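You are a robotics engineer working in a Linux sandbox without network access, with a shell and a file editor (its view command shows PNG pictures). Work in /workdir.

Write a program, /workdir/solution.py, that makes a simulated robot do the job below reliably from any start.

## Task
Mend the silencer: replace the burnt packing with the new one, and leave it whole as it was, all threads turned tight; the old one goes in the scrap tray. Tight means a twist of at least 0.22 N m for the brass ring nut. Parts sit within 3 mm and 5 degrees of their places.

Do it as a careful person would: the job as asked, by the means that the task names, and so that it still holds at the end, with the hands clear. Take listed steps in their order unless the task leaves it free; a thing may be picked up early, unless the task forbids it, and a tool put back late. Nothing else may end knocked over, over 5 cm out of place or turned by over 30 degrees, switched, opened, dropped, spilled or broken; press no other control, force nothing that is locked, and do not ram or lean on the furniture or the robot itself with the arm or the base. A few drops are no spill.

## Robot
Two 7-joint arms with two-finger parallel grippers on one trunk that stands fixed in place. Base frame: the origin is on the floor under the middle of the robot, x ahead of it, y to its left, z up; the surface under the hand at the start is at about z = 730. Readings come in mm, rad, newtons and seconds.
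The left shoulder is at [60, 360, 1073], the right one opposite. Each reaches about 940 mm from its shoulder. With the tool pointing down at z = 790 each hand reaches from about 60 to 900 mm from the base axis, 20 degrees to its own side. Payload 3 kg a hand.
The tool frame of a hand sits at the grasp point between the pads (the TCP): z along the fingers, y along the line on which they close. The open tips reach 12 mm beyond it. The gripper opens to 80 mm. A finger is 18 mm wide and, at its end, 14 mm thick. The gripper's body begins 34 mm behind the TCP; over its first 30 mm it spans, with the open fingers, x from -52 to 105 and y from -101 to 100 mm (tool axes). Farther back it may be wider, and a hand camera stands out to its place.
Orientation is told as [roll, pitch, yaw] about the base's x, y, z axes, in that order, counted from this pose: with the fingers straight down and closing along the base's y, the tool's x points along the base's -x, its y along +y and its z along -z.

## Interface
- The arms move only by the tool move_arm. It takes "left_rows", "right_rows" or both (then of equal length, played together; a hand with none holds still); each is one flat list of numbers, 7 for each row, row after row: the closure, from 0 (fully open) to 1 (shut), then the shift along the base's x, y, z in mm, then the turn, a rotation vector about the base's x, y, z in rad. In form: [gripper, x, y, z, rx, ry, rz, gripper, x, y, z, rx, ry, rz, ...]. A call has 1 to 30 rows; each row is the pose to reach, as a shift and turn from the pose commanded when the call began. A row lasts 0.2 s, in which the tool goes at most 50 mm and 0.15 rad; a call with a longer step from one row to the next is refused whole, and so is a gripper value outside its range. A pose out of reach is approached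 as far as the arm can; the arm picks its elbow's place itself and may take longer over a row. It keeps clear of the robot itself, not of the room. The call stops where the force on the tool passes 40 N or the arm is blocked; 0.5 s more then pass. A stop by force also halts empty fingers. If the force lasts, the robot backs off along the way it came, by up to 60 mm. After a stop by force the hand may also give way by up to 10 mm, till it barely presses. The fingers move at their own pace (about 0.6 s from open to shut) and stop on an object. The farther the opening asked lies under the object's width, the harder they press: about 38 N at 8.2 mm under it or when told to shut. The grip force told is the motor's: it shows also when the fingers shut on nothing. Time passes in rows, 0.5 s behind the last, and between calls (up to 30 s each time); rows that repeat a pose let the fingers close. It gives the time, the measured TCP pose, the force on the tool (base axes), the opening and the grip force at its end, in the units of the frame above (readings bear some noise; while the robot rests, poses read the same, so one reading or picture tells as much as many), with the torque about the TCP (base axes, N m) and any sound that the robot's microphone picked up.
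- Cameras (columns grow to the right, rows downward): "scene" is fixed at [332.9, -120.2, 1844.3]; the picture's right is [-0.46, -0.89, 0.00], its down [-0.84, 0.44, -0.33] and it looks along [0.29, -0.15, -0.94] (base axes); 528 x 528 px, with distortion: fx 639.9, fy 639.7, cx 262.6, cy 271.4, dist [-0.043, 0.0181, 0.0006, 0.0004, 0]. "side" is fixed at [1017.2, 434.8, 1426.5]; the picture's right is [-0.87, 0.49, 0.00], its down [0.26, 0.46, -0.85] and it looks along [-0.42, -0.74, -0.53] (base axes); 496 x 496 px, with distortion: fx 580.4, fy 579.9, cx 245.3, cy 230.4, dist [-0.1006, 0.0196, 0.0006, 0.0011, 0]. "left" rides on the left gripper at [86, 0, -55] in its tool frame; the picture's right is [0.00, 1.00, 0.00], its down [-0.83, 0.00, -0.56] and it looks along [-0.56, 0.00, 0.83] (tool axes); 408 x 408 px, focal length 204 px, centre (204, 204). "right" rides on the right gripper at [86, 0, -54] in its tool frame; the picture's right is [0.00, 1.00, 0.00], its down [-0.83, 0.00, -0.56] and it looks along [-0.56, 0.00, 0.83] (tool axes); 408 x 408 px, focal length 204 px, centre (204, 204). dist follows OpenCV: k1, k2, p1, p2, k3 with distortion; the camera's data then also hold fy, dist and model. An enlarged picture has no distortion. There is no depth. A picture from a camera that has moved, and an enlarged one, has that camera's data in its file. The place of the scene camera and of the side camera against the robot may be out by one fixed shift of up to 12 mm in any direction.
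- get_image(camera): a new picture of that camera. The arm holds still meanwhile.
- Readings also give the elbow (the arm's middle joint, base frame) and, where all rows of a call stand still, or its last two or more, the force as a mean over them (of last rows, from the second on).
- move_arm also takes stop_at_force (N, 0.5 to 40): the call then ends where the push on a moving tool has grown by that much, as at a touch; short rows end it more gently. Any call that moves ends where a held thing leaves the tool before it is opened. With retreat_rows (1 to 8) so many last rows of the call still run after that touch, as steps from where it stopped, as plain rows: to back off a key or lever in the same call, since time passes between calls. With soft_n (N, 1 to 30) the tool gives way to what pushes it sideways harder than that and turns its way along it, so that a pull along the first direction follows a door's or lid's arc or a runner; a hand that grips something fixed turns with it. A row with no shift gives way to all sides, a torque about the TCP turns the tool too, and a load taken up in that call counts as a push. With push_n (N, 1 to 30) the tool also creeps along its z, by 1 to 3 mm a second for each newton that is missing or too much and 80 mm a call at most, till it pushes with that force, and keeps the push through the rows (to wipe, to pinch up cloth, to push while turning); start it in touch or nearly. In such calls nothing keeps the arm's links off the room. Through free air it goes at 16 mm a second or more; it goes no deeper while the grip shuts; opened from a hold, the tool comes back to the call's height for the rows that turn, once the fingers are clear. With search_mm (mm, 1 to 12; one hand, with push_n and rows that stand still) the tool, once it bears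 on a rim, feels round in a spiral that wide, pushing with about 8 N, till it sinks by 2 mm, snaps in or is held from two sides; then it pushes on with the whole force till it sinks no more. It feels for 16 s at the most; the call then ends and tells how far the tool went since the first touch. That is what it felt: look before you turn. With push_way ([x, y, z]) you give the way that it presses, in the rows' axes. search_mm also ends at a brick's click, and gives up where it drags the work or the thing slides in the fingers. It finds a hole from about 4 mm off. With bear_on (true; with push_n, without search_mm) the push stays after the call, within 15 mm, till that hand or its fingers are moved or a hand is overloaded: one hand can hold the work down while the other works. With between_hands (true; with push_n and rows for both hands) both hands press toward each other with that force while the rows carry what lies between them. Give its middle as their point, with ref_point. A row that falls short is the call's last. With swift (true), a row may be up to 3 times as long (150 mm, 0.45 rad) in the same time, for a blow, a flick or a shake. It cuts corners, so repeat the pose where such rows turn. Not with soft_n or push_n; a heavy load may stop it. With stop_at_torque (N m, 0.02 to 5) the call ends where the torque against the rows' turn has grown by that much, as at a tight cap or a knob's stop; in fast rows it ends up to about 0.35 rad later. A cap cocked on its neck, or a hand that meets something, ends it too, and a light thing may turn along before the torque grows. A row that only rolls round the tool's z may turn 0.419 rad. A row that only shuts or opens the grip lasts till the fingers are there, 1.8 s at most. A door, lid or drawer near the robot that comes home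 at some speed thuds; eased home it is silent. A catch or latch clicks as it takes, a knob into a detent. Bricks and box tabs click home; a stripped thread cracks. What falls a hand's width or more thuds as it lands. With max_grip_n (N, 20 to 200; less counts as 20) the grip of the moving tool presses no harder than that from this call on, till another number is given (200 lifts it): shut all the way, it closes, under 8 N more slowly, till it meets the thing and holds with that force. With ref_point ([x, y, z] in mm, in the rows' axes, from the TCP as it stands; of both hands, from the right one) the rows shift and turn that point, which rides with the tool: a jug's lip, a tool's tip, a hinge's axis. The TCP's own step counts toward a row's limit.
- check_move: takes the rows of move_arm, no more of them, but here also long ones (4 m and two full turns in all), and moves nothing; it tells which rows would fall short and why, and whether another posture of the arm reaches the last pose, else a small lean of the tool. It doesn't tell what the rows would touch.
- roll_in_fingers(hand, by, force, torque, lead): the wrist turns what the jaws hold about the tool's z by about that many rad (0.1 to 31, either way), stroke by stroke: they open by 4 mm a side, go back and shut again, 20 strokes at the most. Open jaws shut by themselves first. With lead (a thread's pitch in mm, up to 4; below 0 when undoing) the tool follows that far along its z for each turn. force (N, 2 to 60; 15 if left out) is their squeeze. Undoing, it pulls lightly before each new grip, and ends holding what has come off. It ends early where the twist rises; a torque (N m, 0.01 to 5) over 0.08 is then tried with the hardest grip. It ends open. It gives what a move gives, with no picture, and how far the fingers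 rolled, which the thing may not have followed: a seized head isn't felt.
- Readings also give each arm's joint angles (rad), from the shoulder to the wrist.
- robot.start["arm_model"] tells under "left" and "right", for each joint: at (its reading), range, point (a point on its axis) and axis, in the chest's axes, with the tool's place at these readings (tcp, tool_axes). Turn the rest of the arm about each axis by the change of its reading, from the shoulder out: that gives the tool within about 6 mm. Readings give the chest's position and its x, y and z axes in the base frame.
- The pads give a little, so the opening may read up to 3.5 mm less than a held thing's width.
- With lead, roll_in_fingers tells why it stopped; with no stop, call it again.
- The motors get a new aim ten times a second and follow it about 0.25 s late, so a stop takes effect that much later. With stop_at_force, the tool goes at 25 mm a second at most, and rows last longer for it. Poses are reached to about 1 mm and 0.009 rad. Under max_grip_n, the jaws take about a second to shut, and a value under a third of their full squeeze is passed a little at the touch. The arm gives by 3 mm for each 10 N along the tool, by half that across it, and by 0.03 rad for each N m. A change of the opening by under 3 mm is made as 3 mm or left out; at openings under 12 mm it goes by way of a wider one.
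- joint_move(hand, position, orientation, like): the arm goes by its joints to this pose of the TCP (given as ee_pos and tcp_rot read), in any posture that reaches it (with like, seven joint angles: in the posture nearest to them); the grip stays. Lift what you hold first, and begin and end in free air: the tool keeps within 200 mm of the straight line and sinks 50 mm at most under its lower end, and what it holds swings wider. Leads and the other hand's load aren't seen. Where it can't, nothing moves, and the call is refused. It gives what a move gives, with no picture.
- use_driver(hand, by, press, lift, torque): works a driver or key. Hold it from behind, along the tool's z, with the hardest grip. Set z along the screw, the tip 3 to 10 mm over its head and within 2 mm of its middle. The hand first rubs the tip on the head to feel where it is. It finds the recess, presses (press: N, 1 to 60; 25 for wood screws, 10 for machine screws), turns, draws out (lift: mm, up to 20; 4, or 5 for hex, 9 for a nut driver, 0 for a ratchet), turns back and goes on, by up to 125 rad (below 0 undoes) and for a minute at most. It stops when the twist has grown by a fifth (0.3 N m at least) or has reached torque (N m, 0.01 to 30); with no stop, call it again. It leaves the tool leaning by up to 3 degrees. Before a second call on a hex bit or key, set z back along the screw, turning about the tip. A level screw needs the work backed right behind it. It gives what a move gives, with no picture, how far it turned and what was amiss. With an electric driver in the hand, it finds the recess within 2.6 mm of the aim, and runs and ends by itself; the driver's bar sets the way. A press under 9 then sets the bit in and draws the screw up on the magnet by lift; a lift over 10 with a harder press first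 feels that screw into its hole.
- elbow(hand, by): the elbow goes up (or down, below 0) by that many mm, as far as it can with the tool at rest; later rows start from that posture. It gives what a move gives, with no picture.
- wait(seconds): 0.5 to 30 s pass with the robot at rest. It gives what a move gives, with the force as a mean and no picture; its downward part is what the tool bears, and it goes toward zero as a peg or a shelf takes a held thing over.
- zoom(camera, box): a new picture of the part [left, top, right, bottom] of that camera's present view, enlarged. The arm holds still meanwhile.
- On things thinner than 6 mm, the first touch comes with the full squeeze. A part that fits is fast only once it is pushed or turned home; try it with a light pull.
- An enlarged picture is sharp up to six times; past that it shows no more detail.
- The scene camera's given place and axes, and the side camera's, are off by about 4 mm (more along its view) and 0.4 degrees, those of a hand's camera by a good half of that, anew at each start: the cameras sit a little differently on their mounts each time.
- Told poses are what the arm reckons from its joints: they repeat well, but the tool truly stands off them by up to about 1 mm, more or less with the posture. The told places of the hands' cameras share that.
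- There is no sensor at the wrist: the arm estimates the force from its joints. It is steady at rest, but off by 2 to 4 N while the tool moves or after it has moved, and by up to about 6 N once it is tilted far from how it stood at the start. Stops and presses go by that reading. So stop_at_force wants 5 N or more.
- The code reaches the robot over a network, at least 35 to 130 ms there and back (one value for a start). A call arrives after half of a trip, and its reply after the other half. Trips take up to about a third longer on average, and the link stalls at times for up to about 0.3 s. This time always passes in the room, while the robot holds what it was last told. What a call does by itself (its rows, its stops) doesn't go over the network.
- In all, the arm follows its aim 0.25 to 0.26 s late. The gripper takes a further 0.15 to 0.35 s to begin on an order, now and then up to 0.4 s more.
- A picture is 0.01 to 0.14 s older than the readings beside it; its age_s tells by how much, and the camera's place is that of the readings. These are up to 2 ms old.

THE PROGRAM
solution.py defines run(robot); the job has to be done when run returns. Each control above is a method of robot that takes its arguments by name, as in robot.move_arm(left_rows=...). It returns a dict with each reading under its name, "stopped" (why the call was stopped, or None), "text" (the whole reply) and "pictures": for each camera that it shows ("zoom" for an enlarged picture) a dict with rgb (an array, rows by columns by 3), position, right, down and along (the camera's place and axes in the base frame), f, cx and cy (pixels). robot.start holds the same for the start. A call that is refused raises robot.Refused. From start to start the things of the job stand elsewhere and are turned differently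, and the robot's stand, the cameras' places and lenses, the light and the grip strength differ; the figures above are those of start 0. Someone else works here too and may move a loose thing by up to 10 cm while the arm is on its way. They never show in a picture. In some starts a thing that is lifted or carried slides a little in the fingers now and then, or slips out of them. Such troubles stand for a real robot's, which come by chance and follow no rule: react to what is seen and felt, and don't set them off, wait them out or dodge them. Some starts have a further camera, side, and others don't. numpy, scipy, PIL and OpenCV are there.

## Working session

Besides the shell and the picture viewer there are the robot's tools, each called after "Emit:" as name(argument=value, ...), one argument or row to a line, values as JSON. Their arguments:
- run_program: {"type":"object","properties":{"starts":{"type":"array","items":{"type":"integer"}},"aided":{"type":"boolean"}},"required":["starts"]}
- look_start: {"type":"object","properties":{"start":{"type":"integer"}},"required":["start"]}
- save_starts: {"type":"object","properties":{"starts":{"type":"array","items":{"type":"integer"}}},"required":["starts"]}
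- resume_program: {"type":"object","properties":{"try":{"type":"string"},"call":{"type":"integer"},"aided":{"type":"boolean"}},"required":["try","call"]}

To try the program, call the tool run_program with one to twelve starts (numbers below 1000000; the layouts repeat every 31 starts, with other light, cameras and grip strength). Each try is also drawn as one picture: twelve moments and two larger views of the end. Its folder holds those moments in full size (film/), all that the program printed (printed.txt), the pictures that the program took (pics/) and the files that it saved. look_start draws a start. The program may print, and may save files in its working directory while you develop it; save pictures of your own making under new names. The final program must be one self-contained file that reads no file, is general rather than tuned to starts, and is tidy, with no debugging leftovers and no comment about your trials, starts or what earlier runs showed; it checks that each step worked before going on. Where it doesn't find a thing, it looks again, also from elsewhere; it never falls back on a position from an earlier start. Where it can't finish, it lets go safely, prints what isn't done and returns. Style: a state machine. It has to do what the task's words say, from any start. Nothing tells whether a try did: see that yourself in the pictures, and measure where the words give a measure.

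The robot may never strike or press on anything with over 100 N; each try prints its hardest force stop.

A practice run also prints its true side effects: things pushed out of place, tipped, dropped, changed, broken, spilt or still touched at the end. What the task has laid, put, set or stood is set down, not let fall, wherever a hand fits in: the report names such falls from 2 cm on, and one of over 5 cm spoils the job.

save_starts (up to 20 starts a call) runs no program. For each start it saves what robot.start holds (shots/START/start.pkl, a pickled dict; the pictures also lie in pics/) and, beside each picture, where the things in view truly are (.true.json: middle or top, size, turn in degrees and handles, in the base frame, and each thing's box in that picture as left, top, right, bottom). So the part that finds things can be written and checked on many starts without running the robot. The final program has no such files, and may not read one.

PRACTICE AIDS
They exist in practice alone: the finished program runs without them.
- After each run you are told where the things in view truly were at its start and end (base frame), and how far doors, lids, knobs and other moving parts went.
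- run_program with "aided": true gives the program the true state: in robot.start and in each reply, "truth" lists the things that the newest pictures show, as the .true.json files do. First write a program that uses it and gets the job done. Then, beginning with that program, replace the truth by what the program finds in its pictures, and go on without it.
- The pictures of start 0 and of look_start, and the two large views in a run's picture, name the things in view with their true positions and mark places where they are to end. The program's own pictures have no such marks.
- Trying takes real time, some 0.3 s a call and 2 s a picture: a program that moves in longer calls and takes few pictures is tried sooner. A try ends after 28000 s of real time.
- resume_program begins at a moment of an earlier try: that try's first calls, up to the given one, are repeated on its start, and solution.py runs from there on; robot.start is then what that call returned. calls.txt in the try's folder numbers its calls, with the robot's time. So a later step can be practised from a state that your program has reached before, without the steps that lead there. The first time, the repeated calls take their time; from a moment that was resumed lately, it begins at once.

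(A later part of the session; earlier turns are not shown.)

```bash
cd /workdir; ls; ls dev dev/src; wc -l dev/src/*.py; cat dev/build.sh; cat dev/c_flip.py; cat dev/lg.sh
```

```text
dev
pics
runs
shots
solution.py
start0
dev:
build.sh
c_drop.py
c_flip.py
common.py
e1.py
e10.py
e11.py
e12.py
e13.py
e14.py
e15.py
e2.py
e3.py
e4.py
e5.py
e6.py
e7.py
e8.py
e9.py
ed.py
harness.py
lg.sh
m1.png
m2.png
m3.png
mont.py
ov.py
src
src_018
src_019
summ.py
t.png
t1.py
t10.py
t11.py
t12.py
t13.py
t14.py
t15.py
t2.py
t3.py
t4.py
t5.py
t6.py
t7.py
t8.py
t9.py
tile.py
xlib.py

dev/src:
10_geometry.py
20_view.py
30_bench.py
40_arm.py
50_grips.py
55_scout.py
60_job.py
  217 dev/src/10_geometry.py
  272 dev/src/20_view.py
  297 dev/src/30_bench.py
  243 dev/src/40_arm.py
  187 dev/src/50_grips.py
  112 dev/src/55_scout.py
  465 dev/src/60_job.py
 1793 total
#!/bin/bash
# build.sh         -> final program;  build.sh dev [config.py] -> with the harness
cd /workdir; cat dev/src/*.py > solution.py
if [ "$1" = dev ]; then cat dev/harness.py >> solution.py; [ -n "$2" ] && cat dev/$2 >> solution.py; fi
python3 -m py_compile solution.py && wc -l solution.py; rm -rf __pycache__

# practice: the cap and the nut are first turned upside down on the tube, to be put right again
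_F=dict(done=set(),now=None); _decide=Job.decide; _gp=Bench.goal_poses
def _d(self):
    b=self.bench; _F['now']=None
    if NEW in b.stack and b.stack[-1] in ONE_WAY and b.stack[-1] not in _F['done'] and len(b.poses)==5:
        p=b.stack[-1]; _F['done'].add(p); _F['now']=p; self.part,self.goal=p,TUBE; E('FLIP',p.name); return self.reach
    return _decide(self)
def _g(self,part,goal,shoulder):
    r=_gp(self,part,goal,shoulder)
    return [(p,0) for p,c in r if p.axis[2]<0] if _F['now'] is part else r
_d.__name__='decide'; Job.decide=_d; Bench.goal_poses=_g
#!/bin/bash
# lg.sh run from to : compact log
awk -v a=$2 -v b=$3 '$1>=a && $1<=b' /workdir/runs/$1/log.txt | sed -e 's/move_arm//; s/, /,/g; s/ {} / /; s/  */ /g; s/.max_grip_n.: 40.0/G/; s/.stop_at_force.: /F/; s/; the commanded pose.*//; s/stopped in row/row/; s/ (right hand)//; s/ (left hand)//' | grep -v "zoom {\|get_image {" | cut -c1-${4:-190}
```

```bash
cd /workdir; cat dev/src/00* dev/src/10* dev/src/20*
```

```text
"""Repack the silencer: nut, cap, sleeve and burnt packing off; new packing, sleeve, cap, nut on.

Lengths are in mm and angles in rad, in the base frame unless said otherwise. The file goes from
the shapes of the things over seeing, the map of the bench, the arm and the choice of grips to
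the state machine that does the job.
"""
import collections
import itertools
import math
from dataclasses import dataclass, field

import cv2
import numpy as np
from scipy import ndimage
from scipy.spatial.transform import Rotation, Slerp

UP = np.array([0.0, 0.0, 1.0])


def unit(v):
    v = np.asarray(v, float)
    return v / np.maximum(np.linalg.norm(v, axis=-1, keepdims=True), 1e-9)


def turn(rotvec):
    return Rotation.from_rotvec(rotvec).as_matrix()


def rotvec_of(matrix):
    return Rotation.from_matrix(matrix).as_rotvec()


def turn_between(a, b):
    """The least rotation that takes direction a to direction b."""
    axis = np.cross(a, b)
    size = np.linalg.norm(axis)
    return turn((axis / size if size > 1e-9 else np.eye(3)[0]) * math.atan2(size, np.dot(a, b)))


def heading(angle):
    """The level direction(s) at these angles from the base's x."""
    return np.stack([np.cos(angle), np.sin(angle), np.zeros_like(angle)], -1)


def at_height(p, z):
    return np.array([p[0], p[1], z], float)


def flat_distance(a, b):
    return np.linalg.norm(np.asarray(a)[..., :2] - np.asarray(b)[..., :2], axis=-1)


def wrap(angle, middle=0.0):
    return (angle - middle + math.pi) % (2 * math.pi) + middle - math.pi


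# ---------------------------------------------------------------------------------------------
# The things. All parts are round, so a pose is a centre and an axis.
# ---------------------------------------------------------------------------------------------

SIDE, TOP, BOTTOM = (1.0, 0.0), (0.0, 1.0), (0.0, -1.0)
CONE, UNDER_BAND, BEVEL = (0.27, 0.96), (0.96, -0.27), (0.707, -0.707)


@dataclass(frozen=True)
class Shape:
    """A body of revolution; heights count from its centre, along its axis.

    wall: from where to where it has its full radius.
    rings: its edges as (radius, height, faces); a ring shows where one of its faces, each given
    by its normal (outward, upward), looks toward the camera.
    """
    name: str
    tint: str
    radius: float
    length: float
    bore: float
    wall: tuple
    rings: tuple
    ends_alike: bool = True


def pipe(name, tint, radius, length, bore, chamfer, funnel):
    """A pipe whose ends are alike; chamfer and funnel are its outer and inner bevels."""
    h = length / 2
    rings = []
    for sign, end in ((1, TOP), (-1, BOTTOM)):
        bevel = (0.707, 0.707 * sign)
        rings += [(radius, sign * (h - chamfer), (SIDE, bevel if chamfer else end)),
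                  (bore + funnel, sign * h, (end,))]
        if chamfer:
            rings.append((radius - chamfer, sign * h, (end, bevel)))
        if funnel:
            rings.append((bore, sign * (h - funnel), ((-0.707, 0.707 * sign),)))
    return Shape(name, tint, radius, length, bore, (chamfer - h, h - chamfer), tuple(rings))


NUT = pipe("ring nut", "yellow", 17.9, 14.0, 10.2, 1.0, 0.0)
SLEEVE = pipe("sleeve", "steel", 28.5, 130.0, 26.5, 0.0, 0.8)
NEW = pipe("new packing", "white", 25.1, 112.0, 11.5, 1.1, 1.5)
OLD = pipe("burnt packing", "black", 25.1, 112.0, 11.5, 1.1, 1.5)
CAP = Shape("end cap", "blue", 28.5, 22.0, 11.0, (-3.0, 6.0),
            ((28.5, 6.0, (SIDE, CONE)), (28.5, -3.0, (SIDE, UNDER_BAND)), (11.0, 11.0, (TOP,)),
             (26.0, -9.0, (UNDER_BAND, BEVEL)), (24.5, -11.0, (BEVEL, BOTTOM)), (12.2, -11.0, (BOTTOM,))),
            ends_alike=False)
ONE_WAY = (CAP, NUT)  # these fit only the right way up

BENCH_LEVEL = 730.0  # roughly; the silencer's measured height gives it exactly

# The silencer's core tube stands on a plate. Heights count from the bench.
SEAT = {OLD: 101.0, NEW: 101.0, SLEEVE: 102.0, CAP: 170.0, NUT: 188.0}
MENDED = [NEW, SLEEVE, CAP, NUT]
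TUBE_RADIUS, TUBE_TOP = 11.0, 196.0
PLATE_RADIUS, PLATE_FACE, PLATE_TOP = 66.0, 10.0, 16.0
COLLAR_RADIUS, COLLAR_TOP = 29.0, 45.0
PITCH, THREAD_LENGTH = 1.5, 6.0
TRAY_LENGTH, TRAY_WIDTH, TRAY_RIM, TRAY_FLOOR = 160.0, 110.0, 35.0, 4.0


@dataclass
class Pose:
    centre: np.ndarray
    axis: np.ndarray = field(default_factory=UP.copy)

    @property
    def lean(self):
        """The angle between the axis and the vertical, whichever end is up."""
        return math.acos(min(1.0, abs(self.axis[2])))

    def moved(self, rotation, shift):
        return Pose(rotation @ self.centre + shift, rotation @ self.axis)

    def differs(self, other, shift, angle):
        return bool(np.linalg.norm(self.centre - other.centre) > shift or self.axis @ other.axis < math.cos(angle))


def half_height(shape, axes):
    """How far a shape with its axis along axes (..., 3) reaches above or below its centre."""
    rise = np.minimum(np.abs(axes[..., 2]), 1.0)
    return shape.length / 2 * rise + shape.radius * np.sqrt(1 - rise ** 2)


def spine(shape, pose):
    """Points on a shape's axis that come within its radius of all of it, seen from above."""
    span = pose.axis * max(shape.length / 2 - shape.radius / 2, 0)
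    return np.linspace(pose.centre - span, pose.centre + span, 5)


def facing(centres, axes, eye):
    """The eye's distance from and height along each axis, and two directions across the axis,
    the first toward the eye."""
    offset = eye - centres
    up = np.sum(offset * axes, -1)
    across = offset - up[:, None] * axes + 1e-6
    toward = unit(across)
    return np.linalg.norm(across, axis=-1), up, toward, np.cross(axes, toward)


def outline(shape, centres, axes, eye, spacing):
    """The edges of a shape in N poses as seen from eye: points, tangents and which face the eye."""
    far, up, e1, e2 = facing(centres, axes, eye)
    points, tangents, shown = [], [], []
    for radius, height, faces in shape.rings:
        count = max(8, int(2 * math.pi * radius / spacing))
        angle = (np.arange(count) + 0.5) * 2 * math.pi / count
        cos, sin = np.cos(angle)[None, :, None], np.sin(angle)[None, :, None]
        out = cos * e1[:, None] + sin * e2[:, None]
        points.append(centres[:, None] + radius * out + height * axes[:, None])
        tangents.append(cos * e2[:, None] - sin * e1[:, None])
        toward = far[:, None] * cos[..., 0] - radius, (up - height)[:, None]
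        shown.append(np.any([a * toward[0] + b * toward[1] > 0.04 * np.hypot(*toward)
                             for a, b in faces], axis=0))
    low, high = shape.wall
    count = max(1, int((high - low) / spacing))
    heights = low + (np.arange(count) + 0.5) * (high - low) / count
    cos = np.minimum(shape.radius / far, 1.0)[:, None]
    for sign in (1, -1):
        foot = centres + shape.radius * (cos * e1 + sign * np.sqrt(1 - cos ** 2) * e2)
        points.append(foot[:, None] + heights[None, :, None] * axes[:, None])
        tangents.append(np.repeat(axes[:, None], count, 1))
        shown.append(np.repeat(cos < 0.98, count, 1))
    return np.concatenate(points, 1), np.concatenate(tangents, 1), np.concatenate(shown, 1)


def skin(shape, centres, axes, eye):
    """Points (N, M, 3) that the eye sees in the shape's own colour: on its wall and near end."""
    _, up, e1, e2 = facing(centres, axes, eye)
    spots = [(0.85 * shape.radius, angle, np.full(len(up), height))
             for angle in (-0.8, 0.0, 0.8) for height in np.linspace(*shape.wall, 6)[1:-1]]
    if shape.radius - shape.bore > 5:
        spots += [((shape.radius + shape.bore) / 2, angle, np.sign(up) * 0.45 * shape.length)
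                  for angle in np.arange(8) * math.pi / 4]
    return np.stack([centres + radius * (math.cos(angle) * e1 + math.sin(angle) * e2)
                     + height[:, None] * axes for radius, angle, height in spots], 1)


def behind_box(points, eye, low, high):
    """Whether a box hides the points from the eye."""
    ray = points - eye
    ray = np.where(np.abs(ray) < 1e-9, 1e-9, ray)
    a, b = (np.asarray(low) - eye) / ray, (np.asarray(high) - eye) / ray
    enter, leave = np.minimum(a, b).max(-1), np.maximum(a, b).min(-1)
    return (enter < leave) & (enter < 1) & (leave > 0)


def behind_post(points, eye, post):
    """Whether an upright cylinder (x, y, radius, foot, top) hides the points from the eye."""
    x, y, radius, foot, top = post
    ray, start = points - eye, eye[:2] - (x, y)
    a = np.maximum(np.sum(ray[..., :2] ** 2, -1), 1e-9)
    b = ray[..., :2] @ start
    root = np.sqrt(np.maximum(b * b - a * (start @ start - radius ** 2), 0))
    rise = np.where(np.abs(ray[..., 2]) < 1e-9, 1e-9, ray[..., 2])
    c, d = (foot - eye[2]) / rise, (top - eye[2]) / rise
    enter = np.maximum((-b - root) / a, np.minimum(c, d))
    leave = np.minimum((-b + root) / a, np.maximum(c, d))
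    return (enter < leave) & (enter < 0.999) & (leave > 0)


# ---------------------------------------------------------------------------------------------
# Seeing
# ---------------------------------------------------------------------------------------------

# Tones are (brightness, red over green, blue over green) on a log scale. A tint is the range of
# tones that a thing has, counted from the tone of the bench in the same camera.
TINTS = {
    "bench": ((-1.2, -0.08, -0.08), (1.0, 0.058, 0.058)),
    "blue": ((-1.5, -1.0, 0.28), (1.5, 0.03, 1.5)),
    "yellow": ((-1.2, 0.10, -2.0), (1.5, 0.46, -0.22)),
    "red": ((-1.5, 0.42, -0.10), (1.5, 2.0, 0.30)),
    "white": ((-0.1, 0.085, -0.08), (2.0, 0.24, 0.12)),
    "black": ((-2.5, 0.13, -0.10), (-0.3, 0.36, 0.20)),
    "steel": ((-0.7, -0.02, 0.03), (0.7, 0.30, 0.17)),
}
TINT_SOFTNESS = np.array([0.3, 0.04, 0.04])
USUAL_BENCH_TONE = np.array([4.45, -0.14, -0.16])


class View:
    """A picture with its camera. hand: (TCP, tool axes, opening) if the camera rides on one."""

    def __init__(self, picture, hand=None, mount=np.zeros(6), bench_tone=USUAL_BENCH_TONE):
        rgb = np.asarray(picture["rgb"], np.float32)
        self.size = np.array(rgb.shape[1::-1])
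        self.focal = np.array([picture["f"], picture.get("fy", picture["f"])], float)
        self.middle = np.array([picture["cx"], picture["cy"]], float) - 0.5
        self.dist = picture.get("dist")
        self.hand = hand
        axes = np.array([picture[k] for k in ("right", "down", "along")], float).T
        self.told = np.array(picture["position"], float), Rotation.from_matrix(axes).as_matrix()
        self.set_mount(mount)
        red, green, blue = np.moveaxis(np.log(rgb + 14), -1, 0)
        self.tones = np.dstack([(red + green + blue) / 3, 0.9 * (red - green), 0.9 * (blue - green)])
        self.smooth = cv2.GaussianBlur(self.tones, (0, 0), 1.2)
        self.bench_tone = bench_tone

    def find_bench_tone(self):
        """The tone of the green that lies before the robot; None if too little of it shows."""
        x, y = np.mgrid[450:950:8, -650:650:8].reshape(2, -1)
        points = np.column_stack([x, y, np.full(len(x), BENCH_LEVEL)])
        pixels = self.project(points)
        tones = sample(self.smooth, pixels)[self.shows(points, pixels)]
        tones = tones[(np.abs(tones[:, 1] - tones[:, 2]) < 0.3) & (tones[:, 1] + tones[:, 2] < -0.15)]
        if len(tones) < 200:
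            return None
        green = tones[:, 1] + tones[:, 2]
        return np.median(tones[green < np.percentile(green, 20) + 0.07], 0)

    def set_mount(self, mount):
        """Correct the told camera by a shift and a turn, in tool axes for a hand camera."""
        tool = np.eye(3) if self.hand is None else self.hand[1]
        self.eye = self.told[0] + tool @ mount[:3]
        self.axes = turn(tool @ mount[3:]) @ self.told[1]

    def project(self, points):
        local = (points - self.eye) @ self.axes
        xy = local[..., :2] / np.maximum(local[..., 2:], 1.0)
        if self.dist is not None:
            k1, k2, p1, p2 = self.dist[:4]
            x, y = np.clip(xy[..., 0], -1, 1), np.clip(xy[..., 1], -1, 1)
            r2 = x * x + y * y
            gain = 1 + k1 * r2 + k2 * r2 * r2
            xy = np.stack([x * gain + 2 * p1 * x * y + p2 * (r2 + 2 * x * x),
                           y * gain + 2 * p2 * x * y + p1 * (r2 + 2 * y * y)], -1)
        return xy * self.focal + self.middle

    def scale_at(self, point):
        """Pixels per mm."""
        return self.focal[0] / max((point - self.eye) @ self.axes[:, 2], 20.0)

    def shows(self, points, pixels, posts=()):
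        """Whether points are in the picture and hidden neither by the hand nor by the posts."""
        shown = np.all((pixels > 2) & (pixels < self.size - 3), -1)
        shown &= (points - self.eye) @ self.axes[:, 2] > 15
        if self.hand is not None:
            tcp, tool, opening = self.hand
            local, eye = (points - tcp) @ tool, (self.eye - tcp) @ tool
            local[..., 1] = np.abs(local[..., 1])
            half = opening / 2
            for low, high in (((-10, half - 1.5, -12), (10, half + 16, 13)),
                              ((-12, half + 2, -40), (12, half + 30, -6)),
                              ((-60, -110, -120), (22, 110, -33))):
                shown &= ~behind_box(local, eye, low, high)
        for post in posts:
            shown &= ~behind_post(points, self.eye, post)
        return shown

    def edges(self, shape, centres, axes, spacing, posts=()):
        """Outline points, their pixels, the edges' normals in the picture, and which show."""
        points, tangents, shown = outline(shape, centres, axes, self.eye, spacing)
        pixels = self.project(points)
        along = unit(self.project(points + 0.2 * tangents) - pixels)
        normals = np.stack([-along[..., 1], along[..., 0]], -1)
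        return points, pixels, normals, shown & self.shows(points, pixels, posts)

    def tint(self, name, points, posts=(), hidden=0.0):
        """How well the picture has this tint (0 to 1) where it shows the points."""
        pixels = self.project(points)
        low, high = TINTS[name]
        tones = sample(self.smooth, pixels) - self.bench_tone
        inside = np.clip(np.minimum(tones - low, high - tones) / TINT_SOFTNESS + 0.5, 0, 1).min(-1)
        return np.where(self.shows(points, pixels, posts), inside, hidden)

    def tint_share(self, shape, centres, axes, posts=()):
        """For N poses, the share of what shows of the shape that has its tint."""
        tint = self.tint(shape.tint, skin(shape, centres, axes, self.eye), posts, np.nan)
        return np.nansum(tint, 1) / np.maximum(np.sum(~np.isnan(tint), 1), 0.4 * tint.shape[1])

    def edge_share(self, shape, centres, axes, posts=()):
        """For N poses, roughly the share of the outline that lies on edges."""
        _, pixels, normals, shown = self.edges(shape, centres, axes, shape.radius / 2.5, posts)
        across = sample(self.smooth, pixels + normals) - sample(self.smooth, pixels - normals)
        along = normals[..., ::-1] * (1, -1)
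        along = sample(self.smooth, pixels + along) - sample(self.smooth, pixels - along)
        across, along = (np.linalg.norm(d * (1, 2, 2), axis=-1) for d in (across, along))
        strength = np.maximum(across - along, 0) / (across + 0.06)
        return np.sum(strength * shown, 1) / np.maximum(shown.sum(1), 0.3 * shown.shape[1])


def sample(image, pixels):
    """The image's values at pixel positions (..., 2)."""
    flat = pixels.reshape(-1, 2).astype(np.float32)
    flat = np.vstack([flat, np.zeros((-len(flat) % 1024, 2), np.float32)]).reshape(-1, 1024, 2)
    values = cv2.remap(image, flat, None, cv2.INTER_LINEAR, borderMode=cv2.BORDER_REPLICATE)
    count = pixels.size // 2
    return values.reshape(-1, *image.shape[2:])[:count].reshape(pixels.shape[:-1] + image.shape[2:])


STRIP = 48


def edge_strips(view, shape, pose, reach, posts):
    """Edge strength on a strip across each outline point, and how a change of the pose
    (shift, turn) or of the camera's mount (shift, turn) moves the point along its strip."""
    scale = view.scale_at(pose.centre)
    points, pixels, normals, shown = (
        a[0] for a in view.edges(shape, pose.centre[None], pose.axis[None], 2.0, posts))
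    points, pixels, normals = points[shown], pixels[shown], normals[shown]
    if not len(points):
        return np.zeros((0, 2 * STRIP + 1)), np.zeros((0, 12)), 1.0
    step = max(0.5, reach * scale / STRIP)
    across = np.arange(-STRIP, STRIP + 1)[None, :, None, None] * step
    along = np.linspace(-1, 1, 7)[None, None, :, None] * max(2.0, 0.9 * scale)
    tangents = normals[:, ::-1] * (1, -1)
    grid = pixels[:, None, None] + across * normals[:, None, None] + along * tangents[:, None, None]
    blur = max(1.0, 1.1 / step)
    slope = ndimage.gaussian_filter1d(sample(view.tones, grid).mean(2), blur, axis=1, order=1)
    strength = np.linalg.norm(slope, axis=-1) * blur
    strength /= strength + 2.5 * np.median(strength) + 0.004
    gradient = np.stack([np.sum((view.project(points + 0.1 * e) - pixels) * normals, -1)
                         for e in np.eye(3)], -1) * 10 / step
    tool = np.eye(3) if view.hand is None else view.hand[1]
    motion = np.hstack([gradient, np.cross(points - pose.centre, gradient),
                        -gradient @ tool, -np.cross(points - view.eye, gradient) @ tool])
    return strength, motion, step


def read_strips(strength, offsets):
    """Strip values at offsets (K, M) from the strips' middles."""
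    where = np.clip(offsets + STRIP, 0, 2 * STRIP - 1e-3)
    index = where.astype(int)
    rows = np.arange(len(strength))
    return strength[rows, index] + (where - index) * (strength[rows, index + 1] - strength[rows, index])


def spread(shift, tilt=0.0, axes=np.eye(3), mount=(0,) * 6):
    """The doubt about a pose, as rows of (shift, turn, mount shift, mount turn)."""
    rows = np.zeros((12, 12))
    rows[:3, :3] = (axes * shift).T
    rows[3:6, 3:6] = (axes * tilt).T
    rows[6:, 6:] = np.diag(mount)
    return rows[np.abs(rows).sum(1) > 0]


@dataclass
class Fit:
    pose: Pose
    support: float
    count: int
    mount: np.ndarray


def fit(sights, pose, doubt, mount=None):
    """Lay outlines on the edges of the pictures.

    sights: (view, shape, the shape's height over pose.centre, posts that may hide it).
    Fit.support is the share of the outline that lies on an edge.
    """
    random = np.random.default_rng(0)
    mount = np.zeros(6) if mount is None else mount.copy()
    total = np.zeros(len(doubt))
    lever = max(shape.length / 2 + abs(height) for _, shape, height, _ in sights)
    wide = 2.5 * max(np.linalg.norm(doubt * np.repeat([1, lever, 1, 150], 3), axis=1))
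    support, count = 0.0, 0
    for reach, width in ((wide + 2, 1.0), (wide / 3 + 1.5, 0.25), (1.5, 0.0), (1.5, 0.0)):
        strips = []
        for view, shape, height, posts in sights:
            part = Pose(pose.centre + height * pose.axis, pose.axis)
            strength, motion, _ = edge_strips(view, shape, part, reach, posts)
            motion[:, 3:6] += np.cross(height * pose.axis, motion[:, :3])
            strips.append((strength, motion))
        strength = np.vstack([s for s, _ in strips])
        motion = np.vstack([m for _, m in strips]) @ doubt.T
        count = len(strength)
        if count < 12:
            return Fit(pose, 0.0, count, mount)
        if width:
            best = search_strips(strength, motion, total, width, random)
        else:
            best, support = settle_strips(strength, motion, total)
        total += best
        change = best @ doubt
        pose = Pose(pose.centre + change[:3], turn(change[3:6]) @ pose.axis)
        if doubt[:, 6:].any():
            mount += change[6:]
            for view, *_ in sights:
                view.set_mount(mount)
    return Fit(pose, support, count, mount)


def search_strips(strength, motion, total, width, random):
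    """The change, in units of the doubt, that puts most of the outline on edges."""
    strength = strength - ndimage.gaussian_filter1d(strength, 8, axis=1)
    trials = random.normal(size=(1500, len(total))) * width
    trials[0] = 0
    for blur in (3.0, 2.2, 1.5, 1.0, 0.7, 0.5):
        smooth = ndimage.gaussian_filter1d(strength, blur, axis=1)
        scores = read_strips(smooth, trials @ motion.T).mean(1) - 0.001 * np.sum((trials + total) ** 2, 1)
        elite = trials[np.argsort(-scores)[:30]]
        stiffness = motion.T @ motion / len(motion) / blur ** 2 + np.eye(len(total)) / (0.4 * width) ** 2
        noise = random.normal(size=(690, len(total))) @ np.linalg.cholesky(np.linalg.inv(stiffness)).T
        trials = np.vstack([elite, np.tile(elite, (23, 1)) + noise])
    return elite[0]


def settle_strips(strength, motion, total):
    """Least squares on each strip's nearest edge; also gives the share of points that have one."""
    left, middle, right = strength[:, :-2], strength[:, 1:-1], strength[:, 2:]
    peak = (middle > left) & (middle >= right) & (middle > 0.42)
    places = np.arange(1 - STRIP, STRIP) + (right - left) / np.maximum(2 * (2 * middle - left - right), 1e-6)
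    rows = np.arange(len(strength))
    change = np.zeros(len(total))
    for width in (3.5, 2.5, 2.0, 2.0):
        misses = places - (motion @ change)[:, None]
        weights = peak * middle ** 2 * np.exp(-0.5 * np.minimum(misses / width, 8) ** 2)
        nearest = weights.argmax(1)
        weighted = motion * weights[rows, nearest, None] / 8
        change = np.linalg.solve(weighted.T @ motion + np.eye(len(total)),
                                 weighted.T @ places[rows, nearest] - total)
    return change, float(np.mean(peak[rows, nearest] & (np.abs(misses[rows, nearest]) < 3)))


def likely_poses(view, shape, centres, axes, posts=(), turned=2.0):
    """The best few of many poses, by tint and edges. Two of them are at the same place only if
    their axes are turned against each other by more than this angle."""
    tint = np.concatenate([view.tint_share(shape, centres[i:i + 20000], axes[i:i + 20000], posts)
                           for i in range(0, len(centres), 20000)] or [[]])
    keep = np.argsort(-tint)[:min(12000, np.sum(tint > 0.3))]
    if not len(keep):
        return []
    centres, axes = centres[keep], axes[keep]
    scores = tint[keep] * view.edge_share(shape, centres, axes, posts)
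    found = []
    while len(found) < 6 and scores.max() > 0.1:
        best = scores.argmax()
        found.append(Pose(centres[best], axes[best]))
        scores[(flat_distance(centres, centres[best]) < 0.6 * shape.radius)
               & (np.abs(axes @ axes[best]) > math.cos(turned))] = 0
    return foundcat: 'dev/src/00*': No such file or directory
```

```bash
cd /workdir; cat dev/src/30* 
```

```text
# ---------------------------------------------------------------------------------------------
# The bench: where it is bare, what stands on it, and how high the hand has to stay above it
# ---------------------------------------------------------------------------------------------

TUBE, TRAY, BENCH, LYING = "tube", "tray", "bench", "lying on the bench"  # where a part may go
CELL = 3.0
CORNER = np.array([150.0, -900.0])
CELLS = np.stack(np.meshgrid(np.arange(CORNER[0], 1200, CELL), np.arange(CORNER[1], 900, CELL),
                             indexing="ij"), -1)
LOW_CLUTTER, TALL_CLUTTER, CLUTTER_SLOPE = 60.0, 300.0, 4.0


def lookup(grid, points):
    """A grid's values under points (..., 2 or 3)."""
    index = ((points[..., :2] - CORNER) / CELL + 0.5).astype(np.int32)
    return grid[np.clip(index[..., 0], 0, grid.shape[0] - 1), np.clip(index[..., 1], 0, grid.shape[1] - 1)]


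def distance_to(mask):
    return ndimage.distance_transform_edt(~mask) * CELL


def near_segment(a, b, radius):
    """The cells within radius of the line from a to b."""
    a, span = np.asarray(a)[:2], np.asarray(b)[:2] - np.asarray(a)[:2]
    share = np.clip((CELLS - a) @ span / max(span @ span, 1e-9), 0, 1)
    return flat_distance(CELLS, a + share[..., None] * span) < radius


@dataclass
class Tray:
    centre: np.ndarray
    along: np.ndarray

    def depth_of(self, points):
        """How far inside the rim points lie."""
        offset = points[..., :2] - self.centre[:2]
        return np.minimum(TRAY_LENGTH / 2 - np.abs(offset @ self.along[:2]),
                          TRAY_WIDTH / 2 - np.abs(offset @ np.cross(UP, self.along)[:2]))


class Bench:
    def __init__(self):
        self.level = BENCH_LEVEL
        self.foot = None  # where the tube's axis meets the bench
        self.tray = None
        self.stack = [OLD, SLEEVE, CAP, NUT]  # what is on the tube, from the bottom up
        self.poses = {}
        self.green = np.zeros(CELLS.shape[:2], bool)  # seen as bare bench
        self.known = self.green.copy()  # bare, or under the silencer, the tray or a part
        self.inland = np.zeros(CELLS.shape[:2])  # the distance from the bench's edge or a big thing
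        self.from_plate = self.from_beyond = None  # the distances from these
        self.clutter = np.full(CELLS.shape[:2], TALL_CLUTTER, np.float32)

    def set_foot(self, foot):
        self.foot, self.level = foot, foot[2]
        self.poses.update({part: self.seat(part) for part in self.stack})

    def seat(self, part):
        return Pose(self.foot + SEAT[part] * UP)

    def on_tube(self, pose):
        """Whether a part at this pose is on the tube, or has caught on its end."""
        return bool(flat_distance(pose.centre, self.foot) < (60 if pose.centre[2] > self.level + 120 else 15))

    def seated(self, part):
        """Whether a part of the stack is where it belongs; the nut may be anywhere on its thread."""
        pose = self.poses[part]
        above = pose.centre[2] - self.level - SEAT[part]
        return (above < 2.2 + THREAD_LENGTH * (part is NUT) and flat_distance(pose.centre, self.foot) < 6
                and pose.lean < 0.07 and (part not in ONE_WAY or pose.axis[2] > 0))

    def note(self, part, pose):
        """Enter where a part is; None if that isn't known."""
        self.poses.pop(part, None)
        if part in self.stack:
            self.stack.remove(part)
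        if pose is not None:
            self.poses[part] = pose
            if self.on_tube(pose):
                self.stack.append(part)
                self.stack.sort(key=lambda p: self.poses[p].centre[2] + p.length / 2)

    def over_tray(self, part):
        return part in self.poses and bool(self.tray.depth_of(self.poses[part].centre) > 0)

    def in_tray(self, part):
        """Whether a part stands or lies on the tray's floor."""
        if not self.over_tray(part):
            return False
        pose = self.poses[part]
        return bool(self.tray.depth_of(spine(part, pose)).min() > part.radius / 2
                    and not 0.12 < pose.lean < math.pi / 2 - 0.12
                    and pose.centre[2] - half_height(part, pose.axis) < self.level + TRAY_FLOOR + 8)

    def posts(self, but):
        """The upright things that may hide a part from a camera."""
        posts = [(*self.foot[:2], TUBE_RADIUS - 0.5, self.level, self.level + TUBE_TOP),
                 (*self.foot[:2], 24.0, self.level, self.level + COLLAR_TOP)]
        for part, pose in self.poses.items():
            nested = but is not None and SLEEVE in (part, but) and {part, but} & {OLD, NEW} and part in self.stack
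            if part is not but and pose.lean < 0.3 and not nested:
                low, high = pose.centre[2] + np.array(part.wall)
                posts.append((*pose.centre[:2], part.radius - 0.5, low, high))
        return posts

    def places(self, step, around=None, within=math.inf):
        """A grid of points on the bench's plane."""
        x, y = np.mgrid[300:1150:step, -850:850:step].reshape(2, -1)
        points = np.column_stack([x, y, np.full(len(x), self.level)])
        return points if around is None else points[flat_distance(points, around) < within]

    def likely_feet(self, view):
        """Where a view seems to show the silencer: nut over cap over sleeve over a red plate."""
        feet = self.places(3)
        feet = feet[view.tint("yellow", feet + (14, 0, TUBE_TOP)) > 0.3]
        axes = np.tile(UP, (len(feet), 1))
        ring = heading(np.arange(16) * math.pi / 8)

        def share(tint, radius, height):
            return view.tint(tint, feet[:, None] + radius * ring + height * UP).mean(1)

        wall = skin(SLEEVE, feet + SEAT[SLEEVE] * UP, axes, view.eye)
        scores = (share("yellow", 14, TUBE_TOP) * share("blue", 24, SEAT[CAP] + 6)
                  * share("red", 40, 8) * (share("bench", 80, 0) + 0.05)
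                  * (1 - view.tint("red", wall).mean(1)) * (1 - view.tint("blue", wall).mean(1)))
        found = []
        while len(found) < 3 and len(feet) and scores.max() > 0.01:
            found.append(feet[scores.argmax()])
            scores[flat_distance(feet, found[-1]) < 40] = 0
        return found

    def likely_poses(self, view, part, around=None, leaning=False):
        """Where a view seems to show a part that is on the tube or stands or lies on the bench,
        or else one that leans on something or has caught on the tube's end; anywhere, or only
        around a place."""
        places = self.places(4 if part is NUT else 5, around, math.inf if around is None else 45)
        free = (lookup(self.inland, places) > 0) & (flat_distance(places, self.foot) > part.radius + 15)
        for other, pose in self.poses.items():
            if other is not part and other not in self.stack and other.radius > part.bore:
                free &= flat_distance(places, pose.centre) > other.radius
        places = places[free]
        places[:, 2] += (PLATE_FACE * (lookup(self.from_plate, places) == 0)
                         + TRAY_FLOOR * (self.tray.depth_of(places) > 0))
        ring = heading(np.arange(24) * math.pi / 12)
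        if leaning:
            axes = np.vstack([math.cos(lean) * UP + math.sin(lean) * ring for lean in np.arange(1, 6) * 0.26])
        else:
            axes = np.vstack([UP, ring[:12]])
        if not part.ends_alike:
            axes = np.vstack([axes, -axes])
        posts = self.posts(part)
        rim = 0.7 * part.radius * heading(np.arange(3) * 2.1)

        def tinted(points):
            return points[view.tint(part.tint, points[:, None] + rim, posts).max(1) > 0.3]

        heights = np.arange(SEAT[part], TUBE_TOP + part.length / 2 + 3, 2)
        threaded = self.foot + np.outer(heights, UP)
        caught = np.zeros((0, 3))
        if leaning and flat_distance(around, self.foot) < 60:
            near = self.places(5, self.foot, 10 + max(part.radius / 2, part.length / 4))
            caught = tinted(np.vstack([near + height * UP for height in heights[:-21:-2]]))
        centres = [np.vstack([tinted(places + half_height(part, axis) * UP), caught,
                              threaded[:len(threaded) * int(abs(axis[2]) > 0.8)]]) for axis in axes]
        axes = np.repeat(axes, [len(c) for c in centres], 0)
        return likely_poses(view, part, np.vstack(centres), axes, posts, 2.0 if around is None else 0.4)

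    def find_tray(self, view, posts=()):
        """Look for a yellow rectangle of the tray's size; whether there was one."""
        points = np.dstack([CELLS, np.full(CELLS.shape[:2], self.level + 0.8 * TRAY_RIM)])
        evidence = (2 * view.tint("yellow", points, posts, hidden=0.5) - 1).astype(np.float32)
        offsets = np.moveaxis(np.mgrid[-38:39, -38:39], 0, -1) * CELL
        best, tray = 0.0, None
        for along in heading(np.radians(np.arange(0, 180, 3))):
            depth = Tray(np.zeros(3), along).depth_of(offsets)
            inside, around = depth > 0, (depth < 0) & (depth > -12)
            kernel = (inside / inside.sum() - around / around.sum()).astype(np.float32)
            match = cv2.filter2D(evidence, -1, kernel)
            if match.max() > best:
                best = match.max()
                tray = Tray(at_height(CELLS.reshape(-1, 2)[match.argmax()], self.level), along)
        if best > 1.0:
            self.tray = tray
        return best > 1.0

    def chart(self, views):
        """Note where the views show bare bench, and bound the height of everything else."""
        points = np.dstack([CELLS, np.full(CELLS.shape[:2], self.level)])
        for view in views:
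            steep = view.eye[2] - self.level > 0.6 * flat_distance(points, view.eye)
            self.green |= ndimage.binary_opening(steep & (view.tint("bench", points) > 0.5), iterations=2)
        from_tube = flat_distance(CELLS, self.foot)
        self.from_plate = distance_to((from_tube < PLATE_RADIUS) & ~self.green | (from_tube < 40))
        known = self.known | self.green | (from_tube < PLATE_RADIUS + 8)
        if self.tray is not None:
            known |= self.tray.depth_of(CELLS) > -10
        for part, pose in self.poses.items():
            known |= near_segment(*spine(part, pose)[[0, -1]], part.radius + 8)
        labels, _ = ndimage.label(distance_to(distance_to(known) > 7) > 7)
        known = labels == lookup(labels, self.foot)
        self.known |= known

        # Between the robot and the bench's front edge there is only air.
        bearing = np.round(np.degrees(np.arctan2(CELLS[..., 1], CELLS[..., 0]))).astype(int) + 90
        reach = np.linalg.norm(CELLS, axis=-1)
        edge = np.full(181, np.inf)
        np.minimum.at(edge, bearing[known], reach[known])
        depth = distance_to(known | (reach < np.where(np.isinf(edge), 0, edge)[bearing] + CELL))
        wide = distance_to(depth > 45) < 60
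        self.from_beyond = distance_to(wide & (depth > 0))
        self.inland = distance_to(wide | ~ndimage.binary_fill_holes(distance_to(distance_to(known) > 45) > 45))
        self.clutter = np.minimum(CLUTTER_SLOPE * depth, np.where(wide, TALL_CLUTTER, LOW_CLUTTER))
        self.clutter = self.clutter.astype(np.float32)

    def heights(self, margin, but=None, tube_margin=None):
        """The top of what stands within margin of each cell, leaving one part out. tube_margin
        holds for what is narrower than that part and on the tube, where the fingers pass close."""
        size = 2 * round(margin / CELL) + 1
        grid = cv2.dilate(self.clutter, cv2.getStructuringElement(cv2.MORPH_ELLIPSE, (size, size)))
        if self.tray is not None:
            depth = self.tray.depth_of(CELLS)
            grid[(depth > -margin) & (grid < TRAY_FLOOR)] = TRAY_FLOOR
            grid[(np.abs(depth - 2) < margin + 4) & (grid < TRAY_RIM)] = TRAY_RIM
        grid[(self.from_plate <= margin) & (grid < PLATE_TOP)] = PLATE_TOP
        tube_margin = margin if tube_margin is None else tube_margin
        blocks = [(self.foot, self.foot, COLLAR_RADIUS + tube_margin, COLLAR_TOP),
                  (self.foot, self.foot, TUBE_RADIUS + tube_margin, TUBE_TOP)]
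        for part, pose in self.poses.items():
            if part is but:
                continue
            room = margin
            if part in self.stack and but is not None:
                room = tube_margin if part.radius < but.radius else max(margin, 5)
            blocks.append((*spine(part, pose)[[0, -1]], part.radius + room,
                           pose.centre[2] + half_height(part, pose.axis) - self.level))
        for a, b, radius, top in blocks:
            grid[near_segment(a, b, radius) & (grid < top)] = top
        return grid + self.level

    def parking_places(self, part, radius, shoulder):
        """(place, cost) of the best few bare places of this radius for a part: near the silencer,
        in easy reach and with nothing below the way there, but away from the bench's edges and
        from whatever the hand could knock."""
        heights = self.heights(0, part) - self.level
        places = self.places(12, self.foot, 400)
        rooms = distance_to(heights > 1)
        room, from_tall = lookup(rooms, places), lookup(distance_to(heights > 70), places)
        inland, reach = lookup(self.inland, places), flat_distance(places, shoulder)
        ways = np.linspace(self.foot, places, 20)
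        crossed = (lookup(rooms, ways) < part.radius + 10) & (lookup(self.from_plate, ways) > part.radius + 10)
        costs = (0.1 * flat_distance(places, self.foot) + 0.3 * np.maximum(130 - inland, 0)
                 + 0.5 * np.maximum(125 - from_tall, 0) + 0.6 * np.maximum(radius + 55 - room, 0)
                 + 0.3 * np.maximum(reach - 740, 0) + 0.3 * np.maximum(480 - reach, 0)
                 + 4 * np.sum(crossed, 0))
        costs[(inland < 55) | (room < radius + 12)] = np.inf
        found = []
        while len(found) < 4 and np.isfinite(costs.min()):
            found.append((places[costs.argmin()], costs.min()))
            costs[flat_distance(places, found[-1][0]) < 45] = np.inf
        return found

    def tray_places(self, part):
        """(place, cost) of the free places on the tray's floor."""
        room = distance_to(self.heights(0, part) > self.level + TRAY_FLOOR + 1)
        places = [(self.tray.centre + shift * self.tray.along + TRAY_FLOOR * UP, abs(shift))
                  for shift in (0, -28, 28)]
        return [(place, cost) for place, cost in places if lookup(room, place) > part.radius + 5]

    def ways_out(self, part):
        """Level shifts, the best first, that meet nothing and leave a part with more room."""
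        pose = self.poses[part]
        bottom = pose.centre[2] - half_height(part, pose.axis)
        rooms = np.minimum(distance_to(self.heights(0, part) > bottom + 9), self.inland)
        shifts = heading(np.arange(24) * math.pi / 12)[:, None] * np.arange(0, 95, 5.0)[:, None]
        room = lookup(rooms, shifts[:, :, None] + spine(part, pose)).min(-1)
        free = np.minimum.accumulate(room, 1) > min(room[0, 0], part.radius) - CELL
        gains = np.where(free, np.minimum(room, 80) - room[0, 0] - 0.1 * np.linalg.norm(shifts, axis=-1), 0)
        return [shifts[way, gains[way].argmax()] for way in np.argsort(-gains.max(1)) if gains[way].max() > 4]

    def goal_poses(self, part, goal, shoulder):
        """(pose, cost) pairs for a part at a goal, with either end up. For the cap and the nut,
        upside down is a last resort; from the tube, the hand can turn them over."""
        if goal == TUBE:
            places = [(Pose(self.seat(part).centre + THREAD_LENGTH * (part is NUT) * UP), 0.0)]
        elif goal == LYING:
            places = [(Pose(place + part.radius * UP, unit((place - shoulder) * (1, 1, 0))), cost)
                      for place, cost in self.parking_places(part, part.length / 2, shoulder)
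                      if part.length > 2 * part.radius]
        else:
            places = self.tray_places(part) if goal == TRAY else self.parking_places(part, part.radius, shoulder)
            places = [(Pose(place + part.length / 2 * UP), cost) for place, cost in places]
        higher = {CAP: 3.5, NUT: -THREAD_LENGTH}.get(part, 0) * (goal == TUBE) * UP
        return places + [(Pose(pose.centre + higher, -pose.axis), cost + (500 if part in ONE_WAY else 5))
                         for pose, cost in places]
```

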